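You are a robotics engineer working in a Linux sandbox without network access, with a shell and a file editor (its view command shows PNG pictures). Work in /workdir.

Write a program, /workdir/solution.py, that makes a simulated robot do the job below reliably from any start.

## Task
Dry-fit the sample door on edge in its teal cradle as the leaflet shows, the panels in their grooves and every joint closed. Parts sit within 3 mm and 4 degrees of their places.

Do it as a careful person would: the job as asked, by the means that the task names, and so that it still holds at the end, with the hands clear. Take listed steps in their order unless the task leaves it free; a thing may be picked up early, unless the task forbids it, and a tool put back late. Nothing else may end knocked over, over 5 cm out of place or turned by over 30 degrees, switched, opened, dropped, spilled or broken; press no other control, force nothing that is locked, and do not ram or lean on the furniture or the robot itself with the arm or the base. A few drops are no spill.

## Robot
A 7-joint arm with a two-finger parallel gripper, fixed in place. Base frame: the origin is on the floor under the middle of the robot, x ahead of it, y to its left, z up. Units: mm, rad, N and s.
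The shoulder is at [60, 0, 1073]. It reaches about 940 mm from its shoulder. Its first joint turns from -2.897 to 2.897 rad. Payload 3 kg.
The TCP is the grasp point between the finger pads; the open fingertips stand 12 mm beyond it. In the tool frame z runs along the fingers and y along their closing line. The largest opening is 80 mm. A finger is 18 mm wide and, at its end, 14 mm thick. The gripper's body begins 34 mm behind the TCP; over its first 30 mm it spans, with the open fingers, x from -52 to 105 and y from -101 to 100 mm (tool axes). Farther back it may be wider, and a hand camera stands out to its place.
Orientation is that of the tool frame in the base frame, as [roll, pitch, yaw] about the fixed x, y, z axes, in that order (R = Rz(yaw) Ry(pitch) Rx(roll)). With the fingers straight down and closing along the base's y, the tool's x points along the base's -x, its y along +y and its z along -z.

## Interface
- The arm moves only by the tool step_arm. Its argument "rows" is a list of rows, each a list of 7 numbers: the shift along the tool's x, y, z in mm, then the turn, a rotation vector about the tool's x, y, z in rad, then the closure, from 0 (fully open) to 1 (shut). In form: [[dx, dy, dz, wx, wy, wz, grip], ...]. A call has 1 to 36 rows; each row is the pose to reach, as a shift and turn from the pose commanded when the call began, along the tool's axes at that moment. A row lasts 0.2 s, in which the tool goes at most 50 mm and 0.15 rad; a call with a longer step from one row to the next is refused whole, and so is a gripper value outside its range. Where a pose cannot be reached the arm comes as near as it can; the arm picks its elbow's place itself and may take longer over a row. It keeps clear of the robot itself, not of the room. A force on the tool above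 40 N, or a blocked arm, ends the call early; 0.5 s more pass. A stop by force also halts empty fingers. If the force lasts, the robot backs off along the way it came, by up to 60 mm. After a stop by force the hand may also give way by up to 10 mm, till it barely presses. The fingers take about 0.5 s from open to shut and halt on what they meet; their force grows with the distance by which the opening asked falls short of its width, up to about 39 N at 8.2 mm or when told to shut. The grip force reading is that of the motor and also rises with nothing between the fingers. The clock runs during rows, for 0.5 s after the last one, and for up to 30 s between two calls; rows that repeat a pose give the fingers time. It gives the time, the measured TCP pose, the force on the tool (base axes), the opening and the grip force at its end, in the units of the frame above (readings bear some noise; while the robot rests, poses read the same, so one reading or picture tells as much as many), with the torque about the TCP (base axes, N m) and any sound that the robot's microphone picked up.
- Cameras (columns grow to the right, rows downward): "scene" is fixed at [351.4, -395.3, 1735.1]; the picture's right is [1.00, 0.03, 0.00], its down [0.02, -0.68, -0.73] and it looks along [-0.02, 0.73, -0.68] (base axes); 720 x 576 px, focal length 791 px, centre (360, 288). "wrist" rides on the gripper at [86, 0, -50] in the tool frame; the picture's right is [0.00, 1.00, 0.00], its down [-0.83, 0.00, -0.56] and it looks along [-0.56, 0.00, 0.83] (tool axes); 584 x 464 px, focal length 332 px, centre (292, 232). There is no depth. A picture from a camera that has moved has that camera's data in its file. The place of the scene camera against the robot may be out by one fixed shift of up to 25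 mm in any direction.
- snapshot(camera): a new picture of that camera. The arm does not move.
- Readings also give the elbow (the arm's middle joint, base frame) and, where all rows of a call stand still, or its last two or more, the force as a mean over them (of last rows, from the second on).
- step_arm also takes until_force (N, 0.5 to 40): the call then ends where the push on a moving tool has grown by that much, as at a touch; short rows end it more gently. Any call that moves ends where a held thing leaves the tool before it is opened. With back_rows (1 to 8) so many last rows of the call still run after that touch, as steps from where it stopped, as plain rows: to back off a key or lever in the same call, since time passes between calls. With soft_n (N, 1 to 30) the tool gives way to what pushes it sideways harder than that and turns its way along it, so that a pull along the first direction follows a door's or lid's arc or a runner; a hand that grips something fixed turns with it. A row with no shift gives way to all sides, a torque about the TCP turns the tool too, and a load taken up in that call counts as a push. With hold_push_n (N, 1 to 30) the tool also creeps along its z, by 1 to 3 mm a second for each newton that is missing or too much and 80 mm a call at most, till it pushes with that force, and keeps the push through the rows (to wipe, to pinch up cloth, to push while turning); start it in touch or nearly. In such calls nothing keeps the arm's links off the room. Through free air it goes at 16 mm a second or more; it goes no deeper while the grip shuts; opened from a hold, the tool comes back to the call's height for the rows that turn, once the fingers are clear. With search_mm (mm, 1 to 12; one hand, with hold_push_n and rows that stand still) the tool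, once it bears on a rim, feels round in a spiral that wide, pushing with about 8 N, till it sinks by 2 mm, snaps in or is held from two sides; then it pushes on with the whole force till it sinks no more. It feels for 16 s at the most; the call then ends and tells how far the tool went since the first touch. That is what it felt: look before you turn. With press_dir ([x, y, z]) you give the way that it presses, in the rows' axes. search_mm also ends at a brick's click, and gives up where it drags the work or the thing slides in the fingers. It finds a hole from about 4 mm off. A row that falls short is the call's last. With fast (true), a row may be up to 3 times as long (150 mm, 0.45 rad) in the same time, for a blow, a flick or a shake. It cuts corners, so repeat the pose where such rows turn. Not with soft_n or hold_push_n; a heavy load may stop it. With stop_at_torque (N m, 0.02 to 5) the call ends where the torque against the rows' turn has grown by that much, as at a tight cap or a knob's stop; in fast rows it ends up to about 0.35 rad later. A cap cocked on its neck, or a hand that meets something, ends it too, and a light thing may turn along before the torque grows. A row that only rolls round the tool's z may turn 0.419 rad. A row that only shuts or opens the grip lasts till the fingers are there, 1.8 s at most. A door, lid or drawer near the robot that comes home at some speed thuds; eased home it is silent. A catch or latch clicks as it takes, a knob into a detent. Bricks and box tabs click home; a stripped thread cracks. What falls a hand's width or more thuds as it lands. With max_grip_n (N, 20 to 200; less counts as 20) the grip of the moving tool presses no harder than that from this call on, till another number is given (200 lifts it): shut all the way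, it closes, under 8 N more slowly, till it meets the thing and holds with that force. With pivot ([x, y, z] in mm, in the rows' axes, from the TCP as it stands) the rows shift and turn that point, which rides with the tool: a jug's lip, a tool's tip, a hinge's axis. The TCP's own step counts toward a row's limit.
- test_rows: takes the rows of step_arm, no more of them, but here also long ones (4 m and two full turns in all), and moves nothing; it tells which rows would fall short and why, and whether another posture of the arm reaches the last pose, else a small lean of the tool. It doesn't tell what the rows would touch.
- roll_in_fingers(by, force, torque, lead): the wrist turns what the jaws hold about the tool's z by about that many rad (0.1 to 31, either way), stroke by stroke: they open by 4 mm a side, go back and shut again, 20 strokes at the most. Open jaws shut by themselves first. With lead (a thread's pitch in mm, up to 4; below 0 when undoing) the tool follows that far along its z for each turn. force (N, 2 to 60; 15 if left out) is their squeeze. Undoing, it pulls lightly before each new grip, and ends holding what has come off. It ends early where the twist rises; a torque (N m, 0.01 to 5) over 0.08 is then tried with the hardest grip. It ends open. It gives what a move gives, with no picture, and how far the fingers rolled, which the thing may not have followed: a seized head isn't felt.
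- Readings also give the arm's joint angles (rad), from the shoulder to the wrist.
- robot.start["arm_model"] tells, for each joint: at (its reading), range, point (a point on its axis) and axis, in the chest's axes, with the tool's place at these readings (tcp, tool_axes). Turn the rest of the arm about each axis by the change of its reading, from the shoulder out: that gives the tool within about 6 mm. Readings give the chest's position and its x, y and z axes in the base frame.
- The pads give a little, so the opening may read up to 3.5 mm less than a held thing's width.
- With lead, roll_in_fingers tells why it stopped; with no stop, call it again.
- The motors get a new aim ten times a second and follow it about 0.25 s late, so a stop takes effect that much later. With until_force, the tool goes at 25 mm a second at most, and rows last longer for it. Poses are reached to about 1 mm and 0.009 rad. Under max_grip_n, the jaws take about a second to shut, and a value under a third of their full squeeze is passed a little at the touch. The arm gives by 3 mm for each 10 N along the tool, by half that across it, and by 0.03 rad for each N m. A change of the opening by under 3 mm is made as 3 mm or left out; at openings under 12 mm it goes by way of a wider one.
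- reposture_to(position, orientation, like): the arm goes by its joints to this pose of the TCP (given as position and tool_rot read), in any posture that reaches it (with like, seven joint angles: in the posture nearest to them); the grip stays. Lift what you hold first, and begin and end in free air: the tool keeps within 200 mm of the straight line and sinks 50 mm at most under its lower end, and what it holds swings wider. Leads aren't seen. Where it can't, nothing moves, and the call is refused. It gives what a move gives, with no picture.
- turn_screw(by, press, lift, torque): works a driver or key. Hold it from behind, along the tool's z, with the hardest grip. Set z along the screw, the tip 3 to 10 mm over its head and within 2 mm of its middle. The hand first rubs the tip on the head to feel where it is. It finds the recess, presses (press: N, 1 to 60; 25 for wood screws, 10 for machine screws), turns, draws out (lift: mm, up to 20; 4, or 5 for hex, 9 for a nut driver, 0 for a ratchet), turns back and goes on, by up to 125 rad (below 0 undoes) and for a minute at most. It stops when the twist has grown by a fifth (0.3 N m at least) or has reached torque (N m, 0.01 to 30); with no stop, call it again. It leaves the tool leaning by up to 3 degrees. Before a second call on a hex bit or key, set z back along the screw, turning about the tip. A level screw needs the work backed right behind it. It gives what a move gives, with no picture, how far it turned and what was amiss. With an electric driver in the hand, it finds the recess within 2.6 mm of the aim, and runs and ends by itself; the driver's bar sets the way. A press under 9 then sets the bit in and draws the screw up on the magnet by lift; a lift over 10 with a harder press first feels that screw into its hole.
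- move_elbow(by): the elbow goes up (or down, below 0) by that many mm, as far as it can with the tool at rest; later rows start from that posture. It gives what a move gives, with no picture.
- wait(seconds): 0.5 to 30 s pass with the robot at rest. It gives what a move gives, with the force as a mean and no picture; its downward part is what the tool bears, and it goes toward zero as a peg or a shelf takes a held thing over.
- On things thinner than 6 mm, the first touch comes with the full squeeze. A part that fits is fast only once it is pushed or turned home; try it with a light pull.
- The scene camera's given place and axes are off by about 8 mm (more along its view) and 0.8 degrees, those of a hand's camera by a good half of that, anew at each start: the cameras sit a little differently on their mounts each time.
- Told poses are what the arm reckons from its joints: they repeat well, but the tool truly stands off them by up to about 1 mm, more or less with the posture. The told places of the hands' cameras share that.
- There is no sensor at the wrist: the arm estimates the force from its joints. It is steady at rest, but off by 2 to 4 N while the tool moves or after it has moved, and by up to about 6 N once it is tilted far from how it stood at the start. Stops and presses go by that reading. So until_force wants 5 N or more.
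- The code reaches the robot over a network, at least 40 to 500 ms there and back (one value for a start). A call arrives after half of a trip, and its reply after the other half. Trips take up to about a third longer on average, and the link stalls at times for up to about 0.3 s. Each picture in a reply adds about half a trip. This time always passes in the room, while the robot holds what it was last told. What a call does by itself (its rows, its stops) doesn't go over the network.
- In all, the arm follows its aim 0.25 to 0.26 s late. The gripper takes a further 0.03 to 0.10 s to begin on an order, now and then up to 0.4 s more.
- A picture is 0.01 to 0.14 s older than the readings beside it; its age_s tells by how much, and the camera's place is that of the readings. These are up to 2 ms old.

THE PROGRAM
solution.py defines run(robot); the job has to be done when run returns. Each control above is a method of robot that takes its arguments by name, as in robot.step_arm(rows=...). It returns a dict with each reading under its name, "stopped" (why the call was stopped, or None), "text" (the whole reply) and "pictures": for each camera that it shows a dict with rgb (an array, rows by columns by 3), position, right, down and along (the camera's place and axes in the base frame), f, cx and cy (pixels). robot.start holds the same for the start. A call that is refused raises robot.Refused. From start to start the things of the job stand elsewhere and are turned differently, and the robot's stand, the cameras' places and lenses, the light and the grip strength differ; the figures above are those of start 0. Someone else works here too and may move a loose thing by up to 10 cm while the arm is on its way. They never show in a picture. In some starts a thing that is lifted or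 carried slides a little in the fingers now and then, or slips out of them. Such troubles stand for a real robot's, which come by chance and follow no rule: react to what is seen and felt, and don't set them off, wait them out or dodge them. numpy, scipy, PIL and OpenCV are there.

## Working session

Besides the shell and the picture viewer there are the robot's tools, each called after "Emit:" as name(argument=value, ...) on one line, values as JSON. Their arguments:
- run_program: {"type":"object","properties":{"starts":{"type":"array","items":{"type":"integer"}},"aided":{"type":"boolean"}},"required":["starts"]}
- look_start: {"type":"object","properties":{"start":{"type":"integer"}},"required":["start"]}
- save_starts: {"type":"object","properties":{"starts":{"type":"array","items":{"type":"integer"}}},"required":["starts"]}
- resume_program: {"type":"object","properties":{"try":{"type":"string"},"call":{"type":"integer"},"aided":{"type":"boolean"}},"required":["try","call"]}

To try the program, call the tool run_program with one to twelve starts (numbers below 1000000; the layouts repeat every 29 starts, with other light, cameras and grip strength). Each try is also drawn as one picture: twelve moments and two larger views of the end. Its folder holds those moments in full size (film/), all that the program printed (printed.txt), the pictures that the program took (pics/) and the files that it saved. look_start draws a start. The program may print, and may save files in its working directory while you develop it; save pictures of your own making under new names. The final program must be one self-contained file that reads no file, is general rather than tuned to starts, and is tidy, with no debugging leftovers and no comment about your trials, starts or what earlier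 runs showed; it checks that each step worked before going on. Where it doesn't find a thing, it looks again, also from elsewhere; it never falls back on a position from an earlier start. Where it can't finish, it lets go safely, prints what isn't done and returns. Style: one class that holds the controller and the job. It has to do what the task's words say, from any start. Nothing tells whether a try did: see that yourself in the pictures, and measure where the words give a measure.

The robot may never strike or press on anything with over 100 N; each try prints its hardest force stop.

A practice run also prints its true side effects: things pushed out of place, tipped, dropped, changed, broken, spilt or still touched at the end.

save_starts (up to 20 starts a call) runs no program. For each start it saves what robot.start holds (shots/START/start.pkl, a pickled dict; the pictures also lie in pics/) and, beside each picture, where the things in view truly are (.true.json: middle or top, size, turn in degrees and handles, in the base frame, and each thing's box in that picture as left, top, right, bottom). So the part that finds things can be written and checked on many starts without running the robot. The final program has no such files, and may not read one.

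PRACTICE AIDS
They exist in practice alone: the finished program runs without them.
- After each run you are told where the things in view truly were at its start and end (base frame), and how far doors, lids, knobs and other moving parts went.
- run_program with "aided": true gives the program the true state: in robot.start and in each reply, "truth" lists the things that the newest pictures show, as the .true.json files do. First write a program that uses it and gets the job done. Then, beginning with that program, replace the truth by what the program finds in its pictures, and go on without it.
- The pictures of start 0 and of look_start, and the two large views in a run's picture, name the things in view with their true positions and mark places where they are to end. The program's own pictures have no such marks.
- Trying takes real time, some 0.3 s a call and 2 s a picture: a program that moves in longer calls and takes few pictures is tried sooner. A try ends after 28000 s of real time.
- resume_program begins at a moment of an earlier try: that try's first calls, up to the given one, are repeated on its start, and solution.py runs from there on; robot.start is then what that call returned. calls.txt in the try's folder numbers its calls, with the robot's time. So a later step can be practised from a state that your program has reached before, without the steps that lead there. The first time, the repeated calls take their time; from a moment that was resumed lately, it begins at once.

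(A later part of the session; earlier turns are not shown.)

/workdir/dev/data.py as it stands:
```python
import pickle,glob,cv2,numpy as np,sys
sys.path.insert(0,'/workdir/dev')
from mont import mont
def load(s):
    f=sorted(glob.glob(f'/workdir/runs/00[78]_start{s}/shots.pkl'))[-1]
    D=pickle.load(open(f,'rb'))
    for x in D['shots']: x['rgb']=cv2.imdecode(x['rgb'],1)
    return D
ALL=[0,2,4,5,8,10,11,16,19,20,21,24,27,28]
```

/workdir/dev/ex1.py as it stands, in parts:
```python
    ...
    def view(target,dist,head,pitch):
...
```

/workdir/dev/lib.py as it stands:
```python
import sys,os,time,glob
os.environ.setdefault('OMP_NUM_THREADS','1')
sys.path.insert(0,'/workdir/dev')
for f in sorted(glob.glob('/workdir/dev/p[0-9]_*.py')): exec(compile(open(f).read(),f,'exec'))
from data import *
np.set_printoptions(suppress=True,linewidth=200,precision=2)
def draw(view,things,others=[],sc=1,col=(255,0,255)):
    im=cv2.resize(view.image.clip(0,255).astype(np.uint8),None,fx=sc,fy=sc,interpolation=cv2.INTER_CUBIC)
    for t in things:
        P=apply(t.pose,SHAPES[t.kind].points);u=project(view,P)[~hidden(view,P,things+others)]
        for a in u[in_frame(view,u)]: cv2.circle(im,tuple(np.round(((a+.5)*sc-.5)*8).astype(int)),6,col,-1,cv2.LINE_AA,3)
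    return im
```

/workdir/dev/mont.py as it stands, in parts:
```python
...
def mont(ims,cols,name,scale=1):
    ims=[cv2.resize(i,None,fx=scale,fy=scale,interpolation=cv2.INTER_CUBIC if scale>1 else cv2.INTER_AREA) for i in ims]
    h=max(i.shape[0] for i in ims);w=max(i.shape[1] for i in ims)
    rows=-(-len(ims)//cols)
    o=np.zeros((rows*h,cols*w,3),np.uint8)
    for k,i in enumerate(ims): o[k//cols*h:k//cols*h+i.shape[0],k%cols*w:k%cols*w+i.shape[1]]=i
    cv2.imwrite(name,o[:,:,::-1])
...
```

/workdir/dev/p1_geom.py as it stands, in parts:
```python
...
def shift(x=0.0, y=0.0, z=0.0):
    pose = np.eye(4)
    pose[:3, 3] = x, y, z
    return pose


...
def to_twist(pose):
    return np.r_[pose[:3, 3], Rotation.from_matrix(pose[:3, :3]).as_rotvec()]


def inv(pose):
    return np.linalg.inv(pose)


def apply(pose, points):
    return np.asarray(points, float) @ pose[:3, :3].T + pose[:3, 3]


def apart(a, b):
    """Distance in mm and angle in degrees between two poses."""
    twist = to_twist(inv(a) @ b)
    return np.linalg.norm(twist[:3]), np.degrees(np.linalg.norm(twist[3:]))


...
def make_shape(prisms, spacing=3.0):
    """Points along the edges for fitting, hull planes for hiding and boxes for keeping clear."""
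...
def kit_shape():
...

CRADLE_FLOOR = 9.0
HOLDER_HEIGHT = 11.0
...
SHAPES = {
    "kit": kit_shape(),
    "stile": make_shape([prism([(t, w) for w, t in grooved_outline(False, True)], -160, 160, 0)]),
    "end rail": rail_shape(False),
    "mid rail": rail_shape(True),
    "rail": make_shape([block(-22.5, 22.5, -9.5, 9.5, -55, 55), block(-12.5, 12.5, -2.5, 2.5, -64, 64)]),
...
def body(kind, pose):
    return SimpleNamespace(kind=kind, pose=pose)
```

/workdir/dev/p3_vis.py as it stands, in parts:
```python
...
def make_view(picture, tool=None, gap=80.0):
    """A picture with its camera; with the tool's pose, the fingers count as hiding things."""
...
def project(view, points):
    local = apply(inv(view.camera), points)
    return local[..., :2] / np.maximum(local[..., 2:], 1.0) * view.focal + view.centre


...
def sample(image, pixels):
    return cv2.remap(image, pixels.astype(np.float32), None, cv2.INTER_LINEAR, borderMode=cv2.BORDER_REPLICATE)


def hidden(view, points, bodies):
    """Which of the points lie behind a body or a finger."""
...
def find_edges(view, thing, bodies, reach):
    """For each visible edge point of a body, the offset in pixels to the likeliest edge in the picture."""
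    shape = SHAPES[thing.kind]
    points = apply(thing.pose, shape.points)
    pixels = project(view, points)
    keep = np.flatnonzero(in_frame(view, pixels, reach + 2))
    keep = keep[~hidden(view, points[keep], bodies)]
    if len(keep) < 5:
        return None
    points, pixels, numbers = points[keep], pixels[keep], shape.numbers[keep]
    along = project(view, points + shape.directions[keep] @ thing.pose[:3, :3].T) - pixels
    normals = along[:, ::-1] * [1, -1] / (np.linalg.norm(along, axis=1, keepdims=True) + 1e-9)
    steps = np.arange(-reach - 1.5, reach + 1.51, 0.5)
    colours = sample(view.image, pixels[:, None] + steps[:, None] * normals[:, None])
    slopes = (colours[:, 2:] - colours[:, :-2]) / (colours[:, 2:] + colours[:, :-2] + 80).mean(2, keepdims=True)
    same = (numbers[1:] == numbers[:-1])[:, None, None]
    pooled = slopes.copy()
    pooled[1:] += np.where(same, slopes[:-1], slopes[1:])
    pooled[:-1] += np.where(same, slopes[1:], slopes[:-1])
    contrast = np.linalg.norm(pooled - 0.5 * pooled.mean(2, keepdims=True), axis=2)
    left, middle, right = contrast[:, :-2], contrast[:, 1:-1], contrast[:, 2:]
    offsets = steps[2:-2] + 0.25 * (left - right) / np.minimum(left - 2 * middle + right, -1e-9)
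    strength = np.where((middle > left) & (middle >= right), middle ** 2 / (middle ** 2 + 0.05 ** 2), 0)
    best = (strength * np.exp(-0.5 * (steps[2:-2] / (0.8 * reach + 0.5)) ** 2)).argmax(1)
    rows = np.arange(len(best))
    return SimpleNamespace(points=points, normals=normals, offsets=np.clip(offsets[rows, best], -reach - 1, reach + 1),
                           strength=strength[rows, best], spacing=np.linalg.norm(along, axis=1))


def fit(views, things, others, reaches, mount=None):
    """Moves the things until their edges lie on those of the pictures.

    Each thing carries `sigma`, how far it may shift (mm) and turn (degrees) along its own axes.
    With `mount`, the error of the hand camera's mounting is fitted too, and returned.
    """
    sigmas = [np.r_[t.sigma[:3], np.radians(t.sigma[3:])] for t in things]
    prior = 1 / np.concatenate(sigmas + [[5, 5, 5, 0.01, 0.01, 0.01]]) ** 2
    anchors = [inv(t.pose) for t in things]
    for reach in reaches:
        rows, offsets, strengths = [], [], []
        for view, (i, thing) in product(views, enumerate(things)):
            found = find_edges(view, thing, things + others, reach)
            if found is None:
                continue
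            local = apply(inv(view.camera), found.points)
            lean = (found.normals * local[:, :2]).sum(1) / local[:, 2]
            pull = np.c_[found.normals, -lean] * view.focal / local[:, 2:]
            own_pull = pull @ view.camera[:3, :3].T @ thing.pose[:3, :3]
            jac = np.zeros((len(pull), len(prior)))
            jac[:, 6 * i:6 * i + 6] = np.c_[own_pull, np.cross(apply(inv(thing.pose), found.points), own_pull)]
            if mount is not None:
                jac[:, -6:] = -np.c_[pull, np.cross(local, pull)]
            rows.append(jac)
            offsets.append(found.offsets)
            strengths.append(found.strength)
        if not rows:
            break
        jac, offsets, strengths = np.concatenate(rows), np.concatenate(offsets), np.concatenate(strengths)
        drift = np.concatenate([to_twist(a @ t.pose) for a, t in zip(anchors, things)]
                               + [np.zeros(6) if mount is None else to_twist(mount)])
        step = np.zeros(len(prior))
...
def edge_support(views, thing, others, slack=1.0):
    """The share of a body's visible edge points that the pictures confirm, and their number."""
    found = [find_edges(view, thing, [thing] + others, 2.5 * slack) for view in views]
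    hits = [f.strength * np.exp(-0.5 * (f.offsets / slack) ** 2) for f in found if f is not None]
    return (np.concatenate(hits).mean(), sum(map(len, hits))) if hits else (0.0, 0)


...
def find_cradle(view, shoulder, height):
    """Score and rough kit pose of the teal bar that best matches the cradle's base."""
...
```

View /workdir/v/m.png

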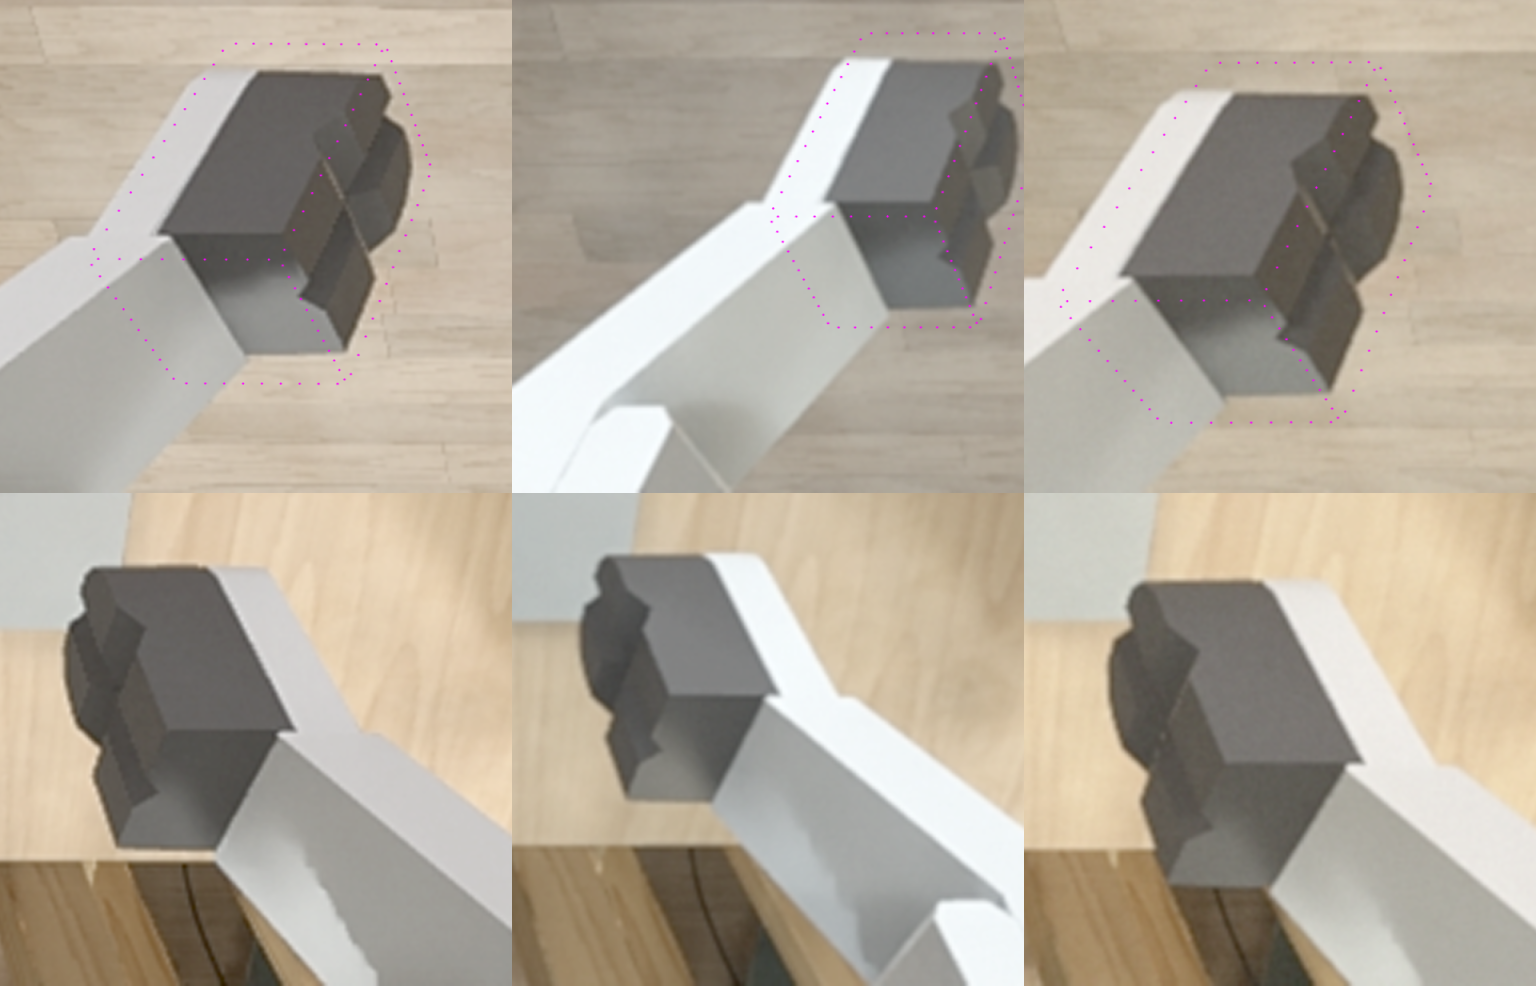

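```bash
cd /workdir; python3 - <<'E'
import re
s=open('dev/p1_geom.py').read()
s=s.replace('''CRADLE_FLOOR = 9.0''','''def pad_shape(xh=8.8, z0=-6.3, z1=10.3, y1=49.8, y0=40.0):
    """The straight edges that the hand camera sees of the open fingers' dark pads."""
    edges = [[(x, side * y, z) for x, y, z in edge] for side in (-1, 1) for edge in (
        [(xh, 42, z1), (xh, 48, z1)], [(xh, y1, z0 + 1), (xh, y1, z1 - 2)], [(xh, 42, z0), (xh, 48, z0)],
        [(-xh, 42, z0), (-xh, 48, z0)], [(-7, y1 - 0.4, z0), (7, y1 - 0.4, z0)])]
    shape = make_shape([(np.reshape(edges, (-1, 3)), np.array(edges))], 0.6)
    shape.hulls = []
    return shape


CRADLE_FLOOR = 9.0''').replace('''    "kit": kit_shape(),''','''    "kit": kit_shape(),
    "pads": pad_shape(),''')
open('dev/p1_geom.py','w').write(s)
s=open('dev/p3_vis.py').read()
s+='''
def mount_from_pads(view):
    """A first guess of the hand camera's mounting error, from where the open fingers show."""
    grid = np.array(list(product(np.linspace(0, 1, 4), repeat=2)))
    dark = [p for side in (-1, 1) for a, b in grid
            for p in ((8.8, side * (43 + 6 * a), 14 * b - 5), (15 * b - 7.5, side * (43 + 5.5 * a), -6.3))]
    light = [p for side in (-1, 1) for a, b in grid
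             for p in ((8.8, side * (50.8 + 2 * a), 13 * b - 5), (14 * b - 7, side * (51.5 + 2 * a), -7.5 - 2 * a))]
    shifts = np.array(list(product(np.arange(-18, 18.1), np.arange(-18, 18.1), np.arange(-22, 22.1, 2))))
    grey = np.log(view.image.mean(2) + 20)
    levels = []
    for points in (dark, light):
        local = apply(inv(view.told) @ view.tool, points)[:, None] - shifts
        pixels = local[..., :2] / local[..., 2:] * view.focal + view.centre
        levels.append(np.hstack([sample(grey, part) for part in np.array_split(pixels, 2, 1)]))
    score = levels[1].mean(0) - levels[0].mean(0) - 0.5 * (levels[0].std(0) + levels[1].std(0))
    return shift(*shifts[score.argmax()])

'''
open('dev/p3_vis.py','w').write(s)
E
cat > /tmp/f.py <<'E'
import sys; sys.path.insert(0,'dev')
from lib import *
from scipy.optimize import least_squares
cal=pickle.load(open('v/cal.pkl','rb'));obs=[];ims=[]
for s in ALL:
    D=load(s);V=[make_view(x,x['tool']) for x in D['shots']]
    kit=body('kit',cal[s][0].copy());kit.pose[2,3]=732;kit.sigma=[20,20,.001,.01,.01,3];m=cal[s][1]
    for v in V: v.camera=v.told@m
    m=fit(V,[kit],[],[4,3,2,1.5,1.5],m)
    m0=mount_from_pads(V[0]);pads=body('pads',V[0].tool);pads.sigma=[1e-3]*6
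    v=make_view(D['shots'][0]);v.camera=v.told@m0;m1=fit([v],[pads],[],[5,3,2,1.5],m0)
    print(s,to_twist(m)[:3],to_twist(m0)[:3],to_twist(m1)[:3],edge_support([v],pads,[]))
    if s in(0,11,24): ims.append(draw(v,[pads],sc=4)[1240:1856,80:720])
    f=find_edges(v,pads,[],1.5);obs.append((v,m,project(v,f.points)+f.offsets[:,None]*f.normals,f,apply(inv(pads.pose),f.points),pads.pose))
def res(p):
    R=[]
    for v,m,u,f,L,T in obs:
        v.camera=v.told@m;L=L.copy()
        for ax,old,new in((0,8.8,p[0]),(0,-8.8,p[1]),(2,-6.3,p[2]),(2,10.3,p[3])): L[np.abs(L[:,ax]-old)<1e-3,ax]=new
        for old,new in((49.8,p[4]),(49.4,p[5])):
            k=np.abs(np.abs(L[:,1])-old)<1e-3;L[k,1]=np.sign(L[k,1])*new+p[6]
        R.append(((project(v,apply(T,L))-u)*f.normals).sum(1)*f.strength)
    return np.concatenate(R+[[30*(p[0]+p[1])]])
r=least_squares(res,[8.8,-8.8,-6.3,10.3,49.8,49.4,0],loss='soft_l1');print(r.x,np.median(np.abs(r.fun)))
mont(ims,3,'v/m.png',.7)
E
python3 /tmp/f.py
```

```text
0 [3.34 3.53 0.7 ] [ 4.  2. -2.] [ 4.12  2.7  -0.74] (np.float64(0.6276204497906086), 136)
2 [-2.36 -3.09 -0.42] [-1. -4. -2.] [-1.15 -3.38 -1.75] (np.float64(0.6624404647376958), 136)
4 [ 0.01  1.56 -4.98] [ 0.  1. -8.] [-0.07  1.22 -7.1 ] (np.float64(0.6998346706191023), 136)
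5 [-1.47  0.65 -1.63] [ 0.  1. -2.] [-0.57  0.49 -2.49] (np.float64(0.6178320392764293), 136)
8 [-4.85  1.51  6.28] [-4.  2.  4.] [-3.54  1.38  4.97] (np.float64(0.6604362813355761), 136)
10 [4.3  2.45 7.08] [4. 4. 4.] [3.72 3.51 5.02] (np.float64(0.7011278732666334), 136)
11 [ -1.4    0.31 -14.39] [ -1.  -1. -16.] [ -1.28  -0.12 -16.46] (np.float64(0.5766706026445692), 136)
16 [-2.32 -3.6   3.21] [-2. -4.  0.] [-2.18 -3.28  0.58] (np.float64(0.6613295067449084), 136)
19 [6.13 8.65 4.64] [7. 8. 2.] [6.09 9.05 2.93] (np.float64(0.6114798077067795), 136)
20 [ 2.7  -3.72  0.66] [ 2. -4. -2.] [ 2.13 -3.16 -1.16] (np.float64(0.6813837834906098), 136)
21 [3.75 6.25 6.39] [5. 6. 6.] [4.73 6.01 5.2 ] (np.float64(0.6483073887675601), 136)
24 [ 0.24  0.63 -3.43] [ 3.  3. -6.] [ 2.79  2.11 -5.21] (np.float64(0.7308105515417557), 136)
27 [ 1.6  1.8 -6.5] [  2.   2. -10.] [ 1.56  1.35 -8.87] (np.float64(0.6407845847048538), 136)
28 [-0.22  3.03 -0.71] [ 0.  2. -2.] [ 0.46  1.98 -1.63] (np.float64(0.7340967061826126), 136)
[ 8.74 -8.75 -5.44 10.89 49.36 48.57 -0.39] 0.765402168540106
```

View /workdir/v/m.png

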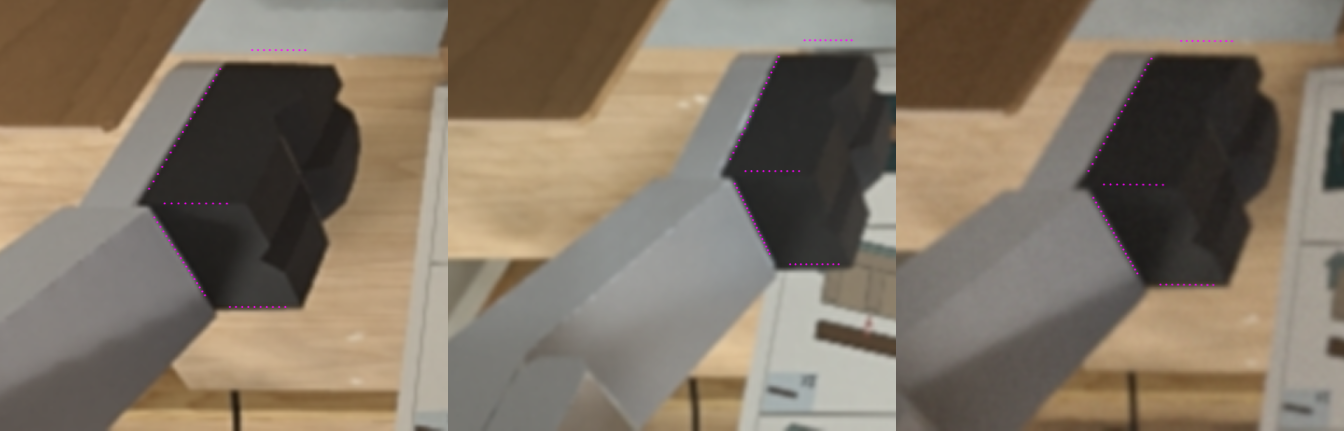

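```bash
cd /workdir; sed -i 's/def pad_shape(xh=8.8, z0=-6.3, z1=10.3, y1=49.8, y0=40.0)/def pad_shape(xh=8.75, z0=-5.5, z1=9.5, y1=49.4, y2=48.6)/; s/\[(-7, y1 - 0.4, z0), (7, y1 - 0.4, z0)\]/[(-7, y2, z0), (7, y2, z0)]/' dev/p1_geom.py
cat > /tmp/f.py <<'E'
import sys; sys.path.insert(0,'dev')
from lib import *
from scipy.optimize import least_squares
cal=pickle.load(open('v/cal.pkl','rb'));DD={s:load(s) for s in ALL};M={}
for s in ALL:
    V=[make_view(x,x['tool']) for x in DD[s]['shots']]
    kit=body('kit',cal[s][0].copy());kit.pose[2,3]=732;kit.sigma=[20,20,.001,.01,.01,3];m=cal[s][1]
    for v in V: v.camera=v.told@m
    M[s]=fit(V,[kit],[],[4,3,2,1.5,1.5],m)
p0=np.array([8.75,-5.5,9.5,49.4,48.6])
for it in range(3):
  SHAPES['pads']=pad_shape(*p0);obs=[]
  for s in ALL:
   for k in(0,2,4):
    x=DD[s]['shots'][k];v=make_view(x);m0=mount_from_pads(make_view(DD[s]['shots'][0],DD[s]['shots'][0]['tool'])) if it==0 and k==0 else m0 if it==0 else M[s,1]
    pads=body('pads',x['tool']);pads.sigma=[1e-3]*6
    v.camera=v.told@m0;m1=fit([v],[pads],[],[6,4,3,2],m0);M[s,1]=m1
    f=find_edges(v,pads,[],3);obs.append((v,M[s],project(v,f.points)+f.offsets[:,None]*f.normals,f,apply(inv(pads.pose),f.points),pads.pose))
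  def res(p):
    R=[]
    for v,m,u,f,L,T in obs:
        v.camera=v.told@m;L=L.copy()
        for ax,old,new in((0,p0[0],p[0]),(0,-p0[0],-p[0]),(2,p0[1],p[1]),(2,p0[2],p[2])): L[np.abs(L[:,ax]-old)<1e-4,ax]=new
        for old,new in((p0[3],p[3]),(p0[4],p[4])):
            k=np.abs(np.abs(L[:,1])-old)<1e-4;L[k,1]=np.sign(L[k,1])*new+p[5]
        R.append(((project(v,apply(T,L))-u)*f.normals).sum(1)*f.strength)
    return np.concatenate(R)
  r=least_squares(res,[*p0,0],loss='soft_l1');print(r.x,np.median(np.abs(r.fun)));p0=r.x[:5]
SHAPES['pads']=pad_shape(*p0)
for s in ALL:
    D=DD[s];V=[make_view(x,x['tool']) for x in D['shots']]
    m=mount_from_pads(V[0]);W=make_view(D['shots'][0]);pads=body('pads',V[0].tool);pads.sigma=[1e-3]*6
    W.camera=W.told@m;m=fit([W],[pads],[],[6,4,3,2],m)
    print(s,to_twist(m)[:3]-to_twist(M[s])[:3],np.degrees(to_twist(M[s])[3:]),edge_support([W],pads,[])[0])
E
python3 /tmp/f.py
```

```text
[ 8.64 -5.61  9.57 49.42 48.41 -0.34] 1.177034794928391
[ 8.65 -5.64  9.53 49.42 48.44 -0.34] 1.2653811156087826
[ 8.64 -5.66  9.5  49.42 48.44 -0.36] 1.2934780663752439
0 [ 0.56 -0.   -0.19] [ 0.57 -0.13 -0.01] 0.8831782481340524
2 [ 1.34  0.63 -0.12] [ 0.12  0.32 -0.3 ] 0.9246671327123136
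4 [ 0.37  0.2  -0.46] [-0.21 -0.14  0.12] 0.8704246326865334
5 [1.1  0.52 0.41] [-0.24  0.12 -0.29] 0.9222766375425216
8 [ 1.02  1.27 -1.76] [-0.09  0.47  0.03] 0.3380482279719315
10 [-1.48  2.76 -3.22] [-0.42 -0.13  0.34] 0.36942206276701167
11 [-0.07 -0.82 -0.21] [0.16 0.03 0.12] 0.8415078793231553
16 [ 0.01  0.   -0.88] [-0.14  0.1  -0.54] 0.8877531758127711
19 [-0.15  0.52 -0.24] [-0.07  0.   -0.31] 0.8797453545057209
20 [-0.29  1.05 -0.4 ] [-0.03 -0.21 -0.3 ] 0.8929357351469859
21 [1.01 0.18 0.16] [ 0.39  0.42 -0.17] 0.8568538306321777
24 [2.62 1.31 0.07] [-0.36  0.3  -0.28] 0.8204986180805508
27 [ 0.33 -0.2  -0.92] [0.09 0.24 0.07] 0.8801162011694097
28 [0.52 0.04 0.3 ] [0.41 0.03 0.31] 0.8926158920118747
```

```bash
cd /workdir; python3 - <<'E'
s=open('dev/p1_geom.py').read()
a=s.index('def pad_shape');b=s.index('CRADLE_FLOOR = 9.0')
s=s[:a]+'''def pad_shape():
    """The straight edges that the hand camera sees of the open fingers' dark pads."""
    right = np.array([[(8.65, 42, 9.5), (8.65, 48, 9.5)], [(8.65, 49.4, -4.6), (8.65, 49.4, 7.5)],
                      [(-8.65, 42, -5.65), (-8.65, 47.5, -5.65)], [(-7, 48.45, -5.65), (7, 48.45, -5.65)]])
    edges = np.concatenate([right, right * [1, -1, 1]])
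    shape = make_shape([(edges.reshape(-1, 3), edges)], 0.6)
    shape.hulls = []
    return shape


'''+s[b:]
open('dev/p1_geom.py','w').write(s)
s=open('dev/p3_vis.py').read()
a=s.index('def mount_from_pads')
s=s[:a]+'''def mount_from_pads(views):
    """A first guess of the hand camera's mounting error, from where the open fingers' pads show."""
    grey = np.log(np.mean([view.image.mean(2) for view in views], 0) + 20)
    points = SHAPES["pads"].points[::2]
    inward = np.sign(points[:, 1:2]) * [0, 44.5, 0] + [5, 0, -3] - points
    inward *= 1.3 / np.linalg.norm(inward, axis=1, keepdims=True)
    shifts = np.array(list(product(np.arange(-18, 18.1), np.arange(-18, 18.1), np.arange(-24, 24.1, 2))))
    view = views[0]
    levels = []
    for side in (points - inward, points + inward):
        local = apply(inv(view.told) @ view.tool, side)[:, None] - shifts
        pixels = local[..., :2] / local[..., 2:] * view.focal + view.centre
        levels.append(np.hstack([sample(grey, part) for part in np.array_split(pixels, 2, 1)]))
    return shift(*shifts[np.tanh(2 * (levels[0] - levels[1])).mean(0).argmax()])

'''
s=s.replace('''    keep = keep[~hidden(view, points[keep], bodies)]
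''','''    if thing.kind != "pads":
        keep = keep[~hidden(view, points[keep], bodies)]
''')
s=s.replace('''        for view, (i, thing) in product(views, enumerate(things)):
''','''        pads = [] if mount is None else [(view, (None, body("pads", view.tool))) for view in views]
        for view, (i, thing) in list(product(views, enumerate(things))) + pads:
''')
s=s.replace('''            own_pull = pull @ view.camera[:3, :3].T @ thing.pose[:3, :3]
            jac = np.zeros((len(pull), len(prior)))
            jac[:, 6 * i:6 * i + 6] = np.c_[own_pull, np.cross(apply(inv(thing.pose), found.points), own_pull)]
''','''            jac = np.zeros((len(pull), len(prior)))
            if i is not None:
                own_pull = pull @ view.camera[:3, :3].T @ thing.pose[:3, :3]
                jac[:, 6 * i:6 * i + 6] = np.c_[own_pull, np.cross(apply(inv(thing.pose), found.points), own_pull)]
''').replace("[[5, 5, 5, 0.01, 0.01, 0.01]]","[[8, 8, 8, 0.008, 0.008, 0.008]]")
open('dev/p3_vis.py','w').write(s)
E
cat > /tmp/c.py <<'E'
import sys; sys.path.insert(0,'dev')
from lib import *
out={}
for s in ALL:
    D=load(s);V=[make_view(x,x['tool']) for x in D['shots']];t0=time.time()
    m=m0=mount_from_pads(V[:5])
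    for v in V: v.camera=v.told@m
    sc,k=find_cradle(V[0],[60,0],732)
    kit=body('kit',k);kit.sigma=[20,20,10,.01,.01,3]
    fit(V[:1],[kit],[],[10,7,5,3]);
    fit(V[:5],[kit],[],[12,9,6])
    m=fit(V[:5],[kit],[],[6,5,4,3,2,1.5,1.5],m);t1=time.time()-t0
    e=to_twist(inv(D['kit'])@kit.pose);sup=[edge_support([v],kit,[])[0] for v in V[:5]]
    out[s]=(kit.pose,m)
    for v in V: v.camera=v.told@m
    sup2=[edge_support([v],kit,[])[0] for v in V[5:]]
    m2=fit(V,[kit],[],[3,2,1.5,1.5],m);e2=to_twist(inv(D['kit'])@kit.pose)
    print(s,'err',e[:3],f'{np.degrees(e[5]):.2f}',e2[:3],'m',to_twist(m)[:3]-to_twist(m0)[:3],'dm',np.array(apart(m,m2)),np.mean(sup).round(2),np.mean(sup2).round(2),round(edge_support(V[:1],body('pads',V[0].tool),[])[0],2),f'{t1:.1f}')
pickle.dump(out,open('v/cal.pkl','wb'))
E
python3 /tmp/c.py
```

```text
0 err [-0.37 -0.46 -0.62] 0.01 [-0.21 -0.61 -0.02] m [0.64 1.33 0.66] dm [0.09 0.05] 0.74 0.61 0.64 0.7
2 err [-1.17  0.28 -0.21] 0.04 [-0.91  0.15 -0.1 ] m [-1.1  -0.22 -0.29] dm [0.36 0.03] 0.77 0.71 0.37 0.6
4 err [-0.46  0.21 -0.3 ] 0.05 [-0.19  0.13 -0.14] m [0.56 1.1  1.08] dm [0.05 0.02] 0.73 0.65 0.55 0.6
5 err [-0.2   0.22 -0.44] 0.07 [ 0.28  0.13 -0.92] m [-0.91 -0.28  1.05] dm [0.29 0.09] 0.72 0.63 0.93 0.7
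8 err [ 0.27  0.23 -0.67] 0.00 [ 0.34  0.16 -0.44] m [-0.54  0.2   0.96] dm [0.28 0.03] 0.73 0.62 0.94 0.6
10 err [ 0.27  0.12 -0.51] -0.01 [ 0.46 -0.02  0.04] m [ 1.4  -0.38  1.19] dm [0.38 0.04] 0.71 0.59 0.5 0.6
11 err [-0.08  0.04 -0.01] 0.01 [-0.05  0.02  0.25] m [ 0.32 -0.1  -0.72] dm [0.12 0.01] 0.71 0.65 0.62 0.7
16 err [-0.15  0.5   0.44] 0.01 [-0.24  0.45  0.8 ] m [-0.43 -0.53  0.41] dm [0.04 0.03] 0.62 0.58 0.91 0.6
19 err [-0.07  0.08 -0.47] 0.03 [ 0.17 -0.13 -0.27] m [-0.79  0.74  0.82] dm [0.15 0.05] 0.71 0.53 0.93 0.6
20 err [-0.8   1.5   0.41] 0.02 [-0.64  1.38  0.12] m [0.22 0.27 0.46] dm [0.05 0.04] 0.68 0.59 0.86 0.7
21 err [0.6  0.61 0.04] 0.04 [ 0.59  0.57 -0.22] m [-1.42 -1.02 -1.77] dm [0.52 0.07] 0.72 0.68 0.45 0.6
24 err [ 0.35 -0.74 -1.05] 0.04 [ 0.88 -0.64 -0.32] m [-0.   -0.32  0.25] dm [0.28 0.16] 0.56 0.24 0.82 0.6
27 err [0.88 0.16 0.7 ] -0.07 [0.54 0.19 0.87] m [-0.75 -0.1   0.44] dm [0.2  0.02] 0.7 0.64 0.76 0.7
28 err [ 1.17 -0.45 -0.46] 0.04 [ 1.07 -0.47 -0.25] m [-0.29  0.54 -0.62] dm [0.16 0.01] 0.65 0.6 0.59 0.6
```

```bash
cd /workdir; cat > /tmp/g.py <<'E'
import sys; sys.path.insert(0,'dev')
from lib import *
cal=pickle.load(open('v/cal.pkl','rb'));ims=[]
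for s in ALL:
    D=load(s);V=[make_view(x,x['tool']) for x in D['shots']];kit=body('kit',cal[s][0]);o=''
    J=[];r=[];w=[]
    for v in V:
        v.camera=v.told@cal[s][1]
        k=body('kit',cal[s][0].copy());k.sigma=[20,20,20,1,1,1];fit([v],[k],[],[6,4,3,2,1.5]);a=apply(inv(cal[s][0]),apply(k.pose,[-200,0,0]))-[-200,0,0];o+=f' {np.linalg.norm(a):.1f}({edge_support([v],k,[])[0]:.2f})'
    print(s,o,[x['age_s'] for x in D['shots']][:3],set(x['f'] for x in D['shots']))
    if s==24:
        ims=[draw(V[i],[kit,body('pads',V[i].tool)],sc=1.5) for i in(2,7)]
mont(ims,2,'v/m.png')
E
python3 /tmp/g.py
```

```text
0  0.3(0.71) 0.7(0.77) 0.4(0.76) 0.2(0.78) 0.5(0.71) 0.7(0.75) 1.2(0.68) 0.9(0.74) 1.0(0.73) 0.7(0.74) 0.5(0.69) [0.033, 0.045, 0.051] {331.6}
2  0.8(0.75) 0.3(0.79) 0.5(0.81) 0.2(0.81) 0.4(0.73) 0.5(0.79) 0.3(0.72) 0.9(0.73) 0.7(0.74) 1.5(0.78) 0.6(0.71) [0.018, 0.039, 0.051] {331.6}
4  0.3(0.68) 0.7(0.76) 0.5(0.77) 0.4(0.78) 0.4(0.69) 0.8(0.76) 0.6(0.73) 0.9(0.79) 0.8(0.70) 0.4(0.67) 0.4(0.63) [0.042, 0.054, 0.027] {331.6}
5  0.5(0.68) 0.2(0.76) 0.6(0.77) 0.5(0.75) 1.1(0.72) 1.1(0.74) 0.6(0.69) 1.2(0.74) 1.0(0.76) 1.5(0.70) 1.0(0.69) [0.035, 0.017, 0.018] {331.6}
8  0.2(0.71) 0.6(0.74) 1.0(0.75) 0.8(0.75) 1.2(0.75) 0.3(0.69) 0.1(0.66) 0.4(0.74) 0.6(0.70) 1.0(0.54) 0.4(0.64) [0.14, 0.128, 0.135] {331.6}
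10  0.4(0.67) 0.3(0.73) 0.5(0.74) 0.4(0.76) 0.7(0.67) 0.6(0.74) 0.4(0.70) 0.9(0.60) 0.5(0.61) 0.7(0.68) 0.3(0.65) [0.072, 0.097, 0.075] {331.6}
11  0.6(0.67) 0.9(0.73) 0.4(0.74) 0.5(0.74) 0.2(0.67) 1.2(0.76) 0.8(0.65) 0.3(0.75) 1.5(0.66) 1.1(0.66) 1.1(0.64) [0.035, 0.05, 0.031] {331.6}
16  0.9(0.63) 1.2(0.65) 1.3(0.67) 0.4(0.67) 1.6(0.59) 1.3(0.67) 0.2(0.63) 0.7(0.64) 1.5(0.58) 0.7(0.65) 0.3(0.65) [0.109, 0.096, 0.092] {331.6}
19  0.4(0.72) 0.4(0.69) 0.6(0.67) 0.3(0.79) 1.6(0.71) 1.4(0.64) 0.6(0.66) 0.2(0.50) 1.0(0.56) 0.4(0.60) 1.0(0.57) [0.036, 0.05, 0.033] {331.6}
20  0.8(0.64) 0.4(0.69) 0.7(0.71) 0.4(0.73) 1.3(0.64) 0.8(0.70) 1.9(0.60) 0.9(0.71) 0.1(0.61) 0.9(0.68) 0.4(0.61) [0.043, 0.028, 0.038] {331.6}
21  0.6(0.69) 0.9(0.74) 0.5(0.75) 0.7(0.78) 1.6(0.69) 0.4(0.75) 0.6(0.73) 1.1(0.77) 0.9(0.68) 0.9(0.70) 0.3(0.71) [0.02, 0.016, 0.025] {331.6}
24  0.4(0.62) 1.0(0.60) 1.2(0.56) 1.4(0.65) 1.0(0.59) 2.4(0.45) 3.0(0.52) 2.9(0.54) 1.3(0.55) 3.4(0.46) 2.0(0.51) [0.033, 0.037, 0.049] {331.6}
27  0.1(0.67) 0.5(0.73) 0.7(0.75) 0.1(0.73) 2.1(0.65) 2.0(0.70) 1.0(0.71) 0.7(0.73) 0.7(0.70) 0.7(0.71) 0.8(0.68) [0.112, 0.114, 0.092] {331.6}
28  0.7(0.63) 0.9(0.64) 0.5(0.65) 0.1(0.67) 2.4(0.69) 1.4(0.72) 0.6(0.68) 0.7(0.64) 1.4(0.60) 0.5(0.60) 0.6(0.63) [0.036, 0.033, 0.026] {331.6}
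```

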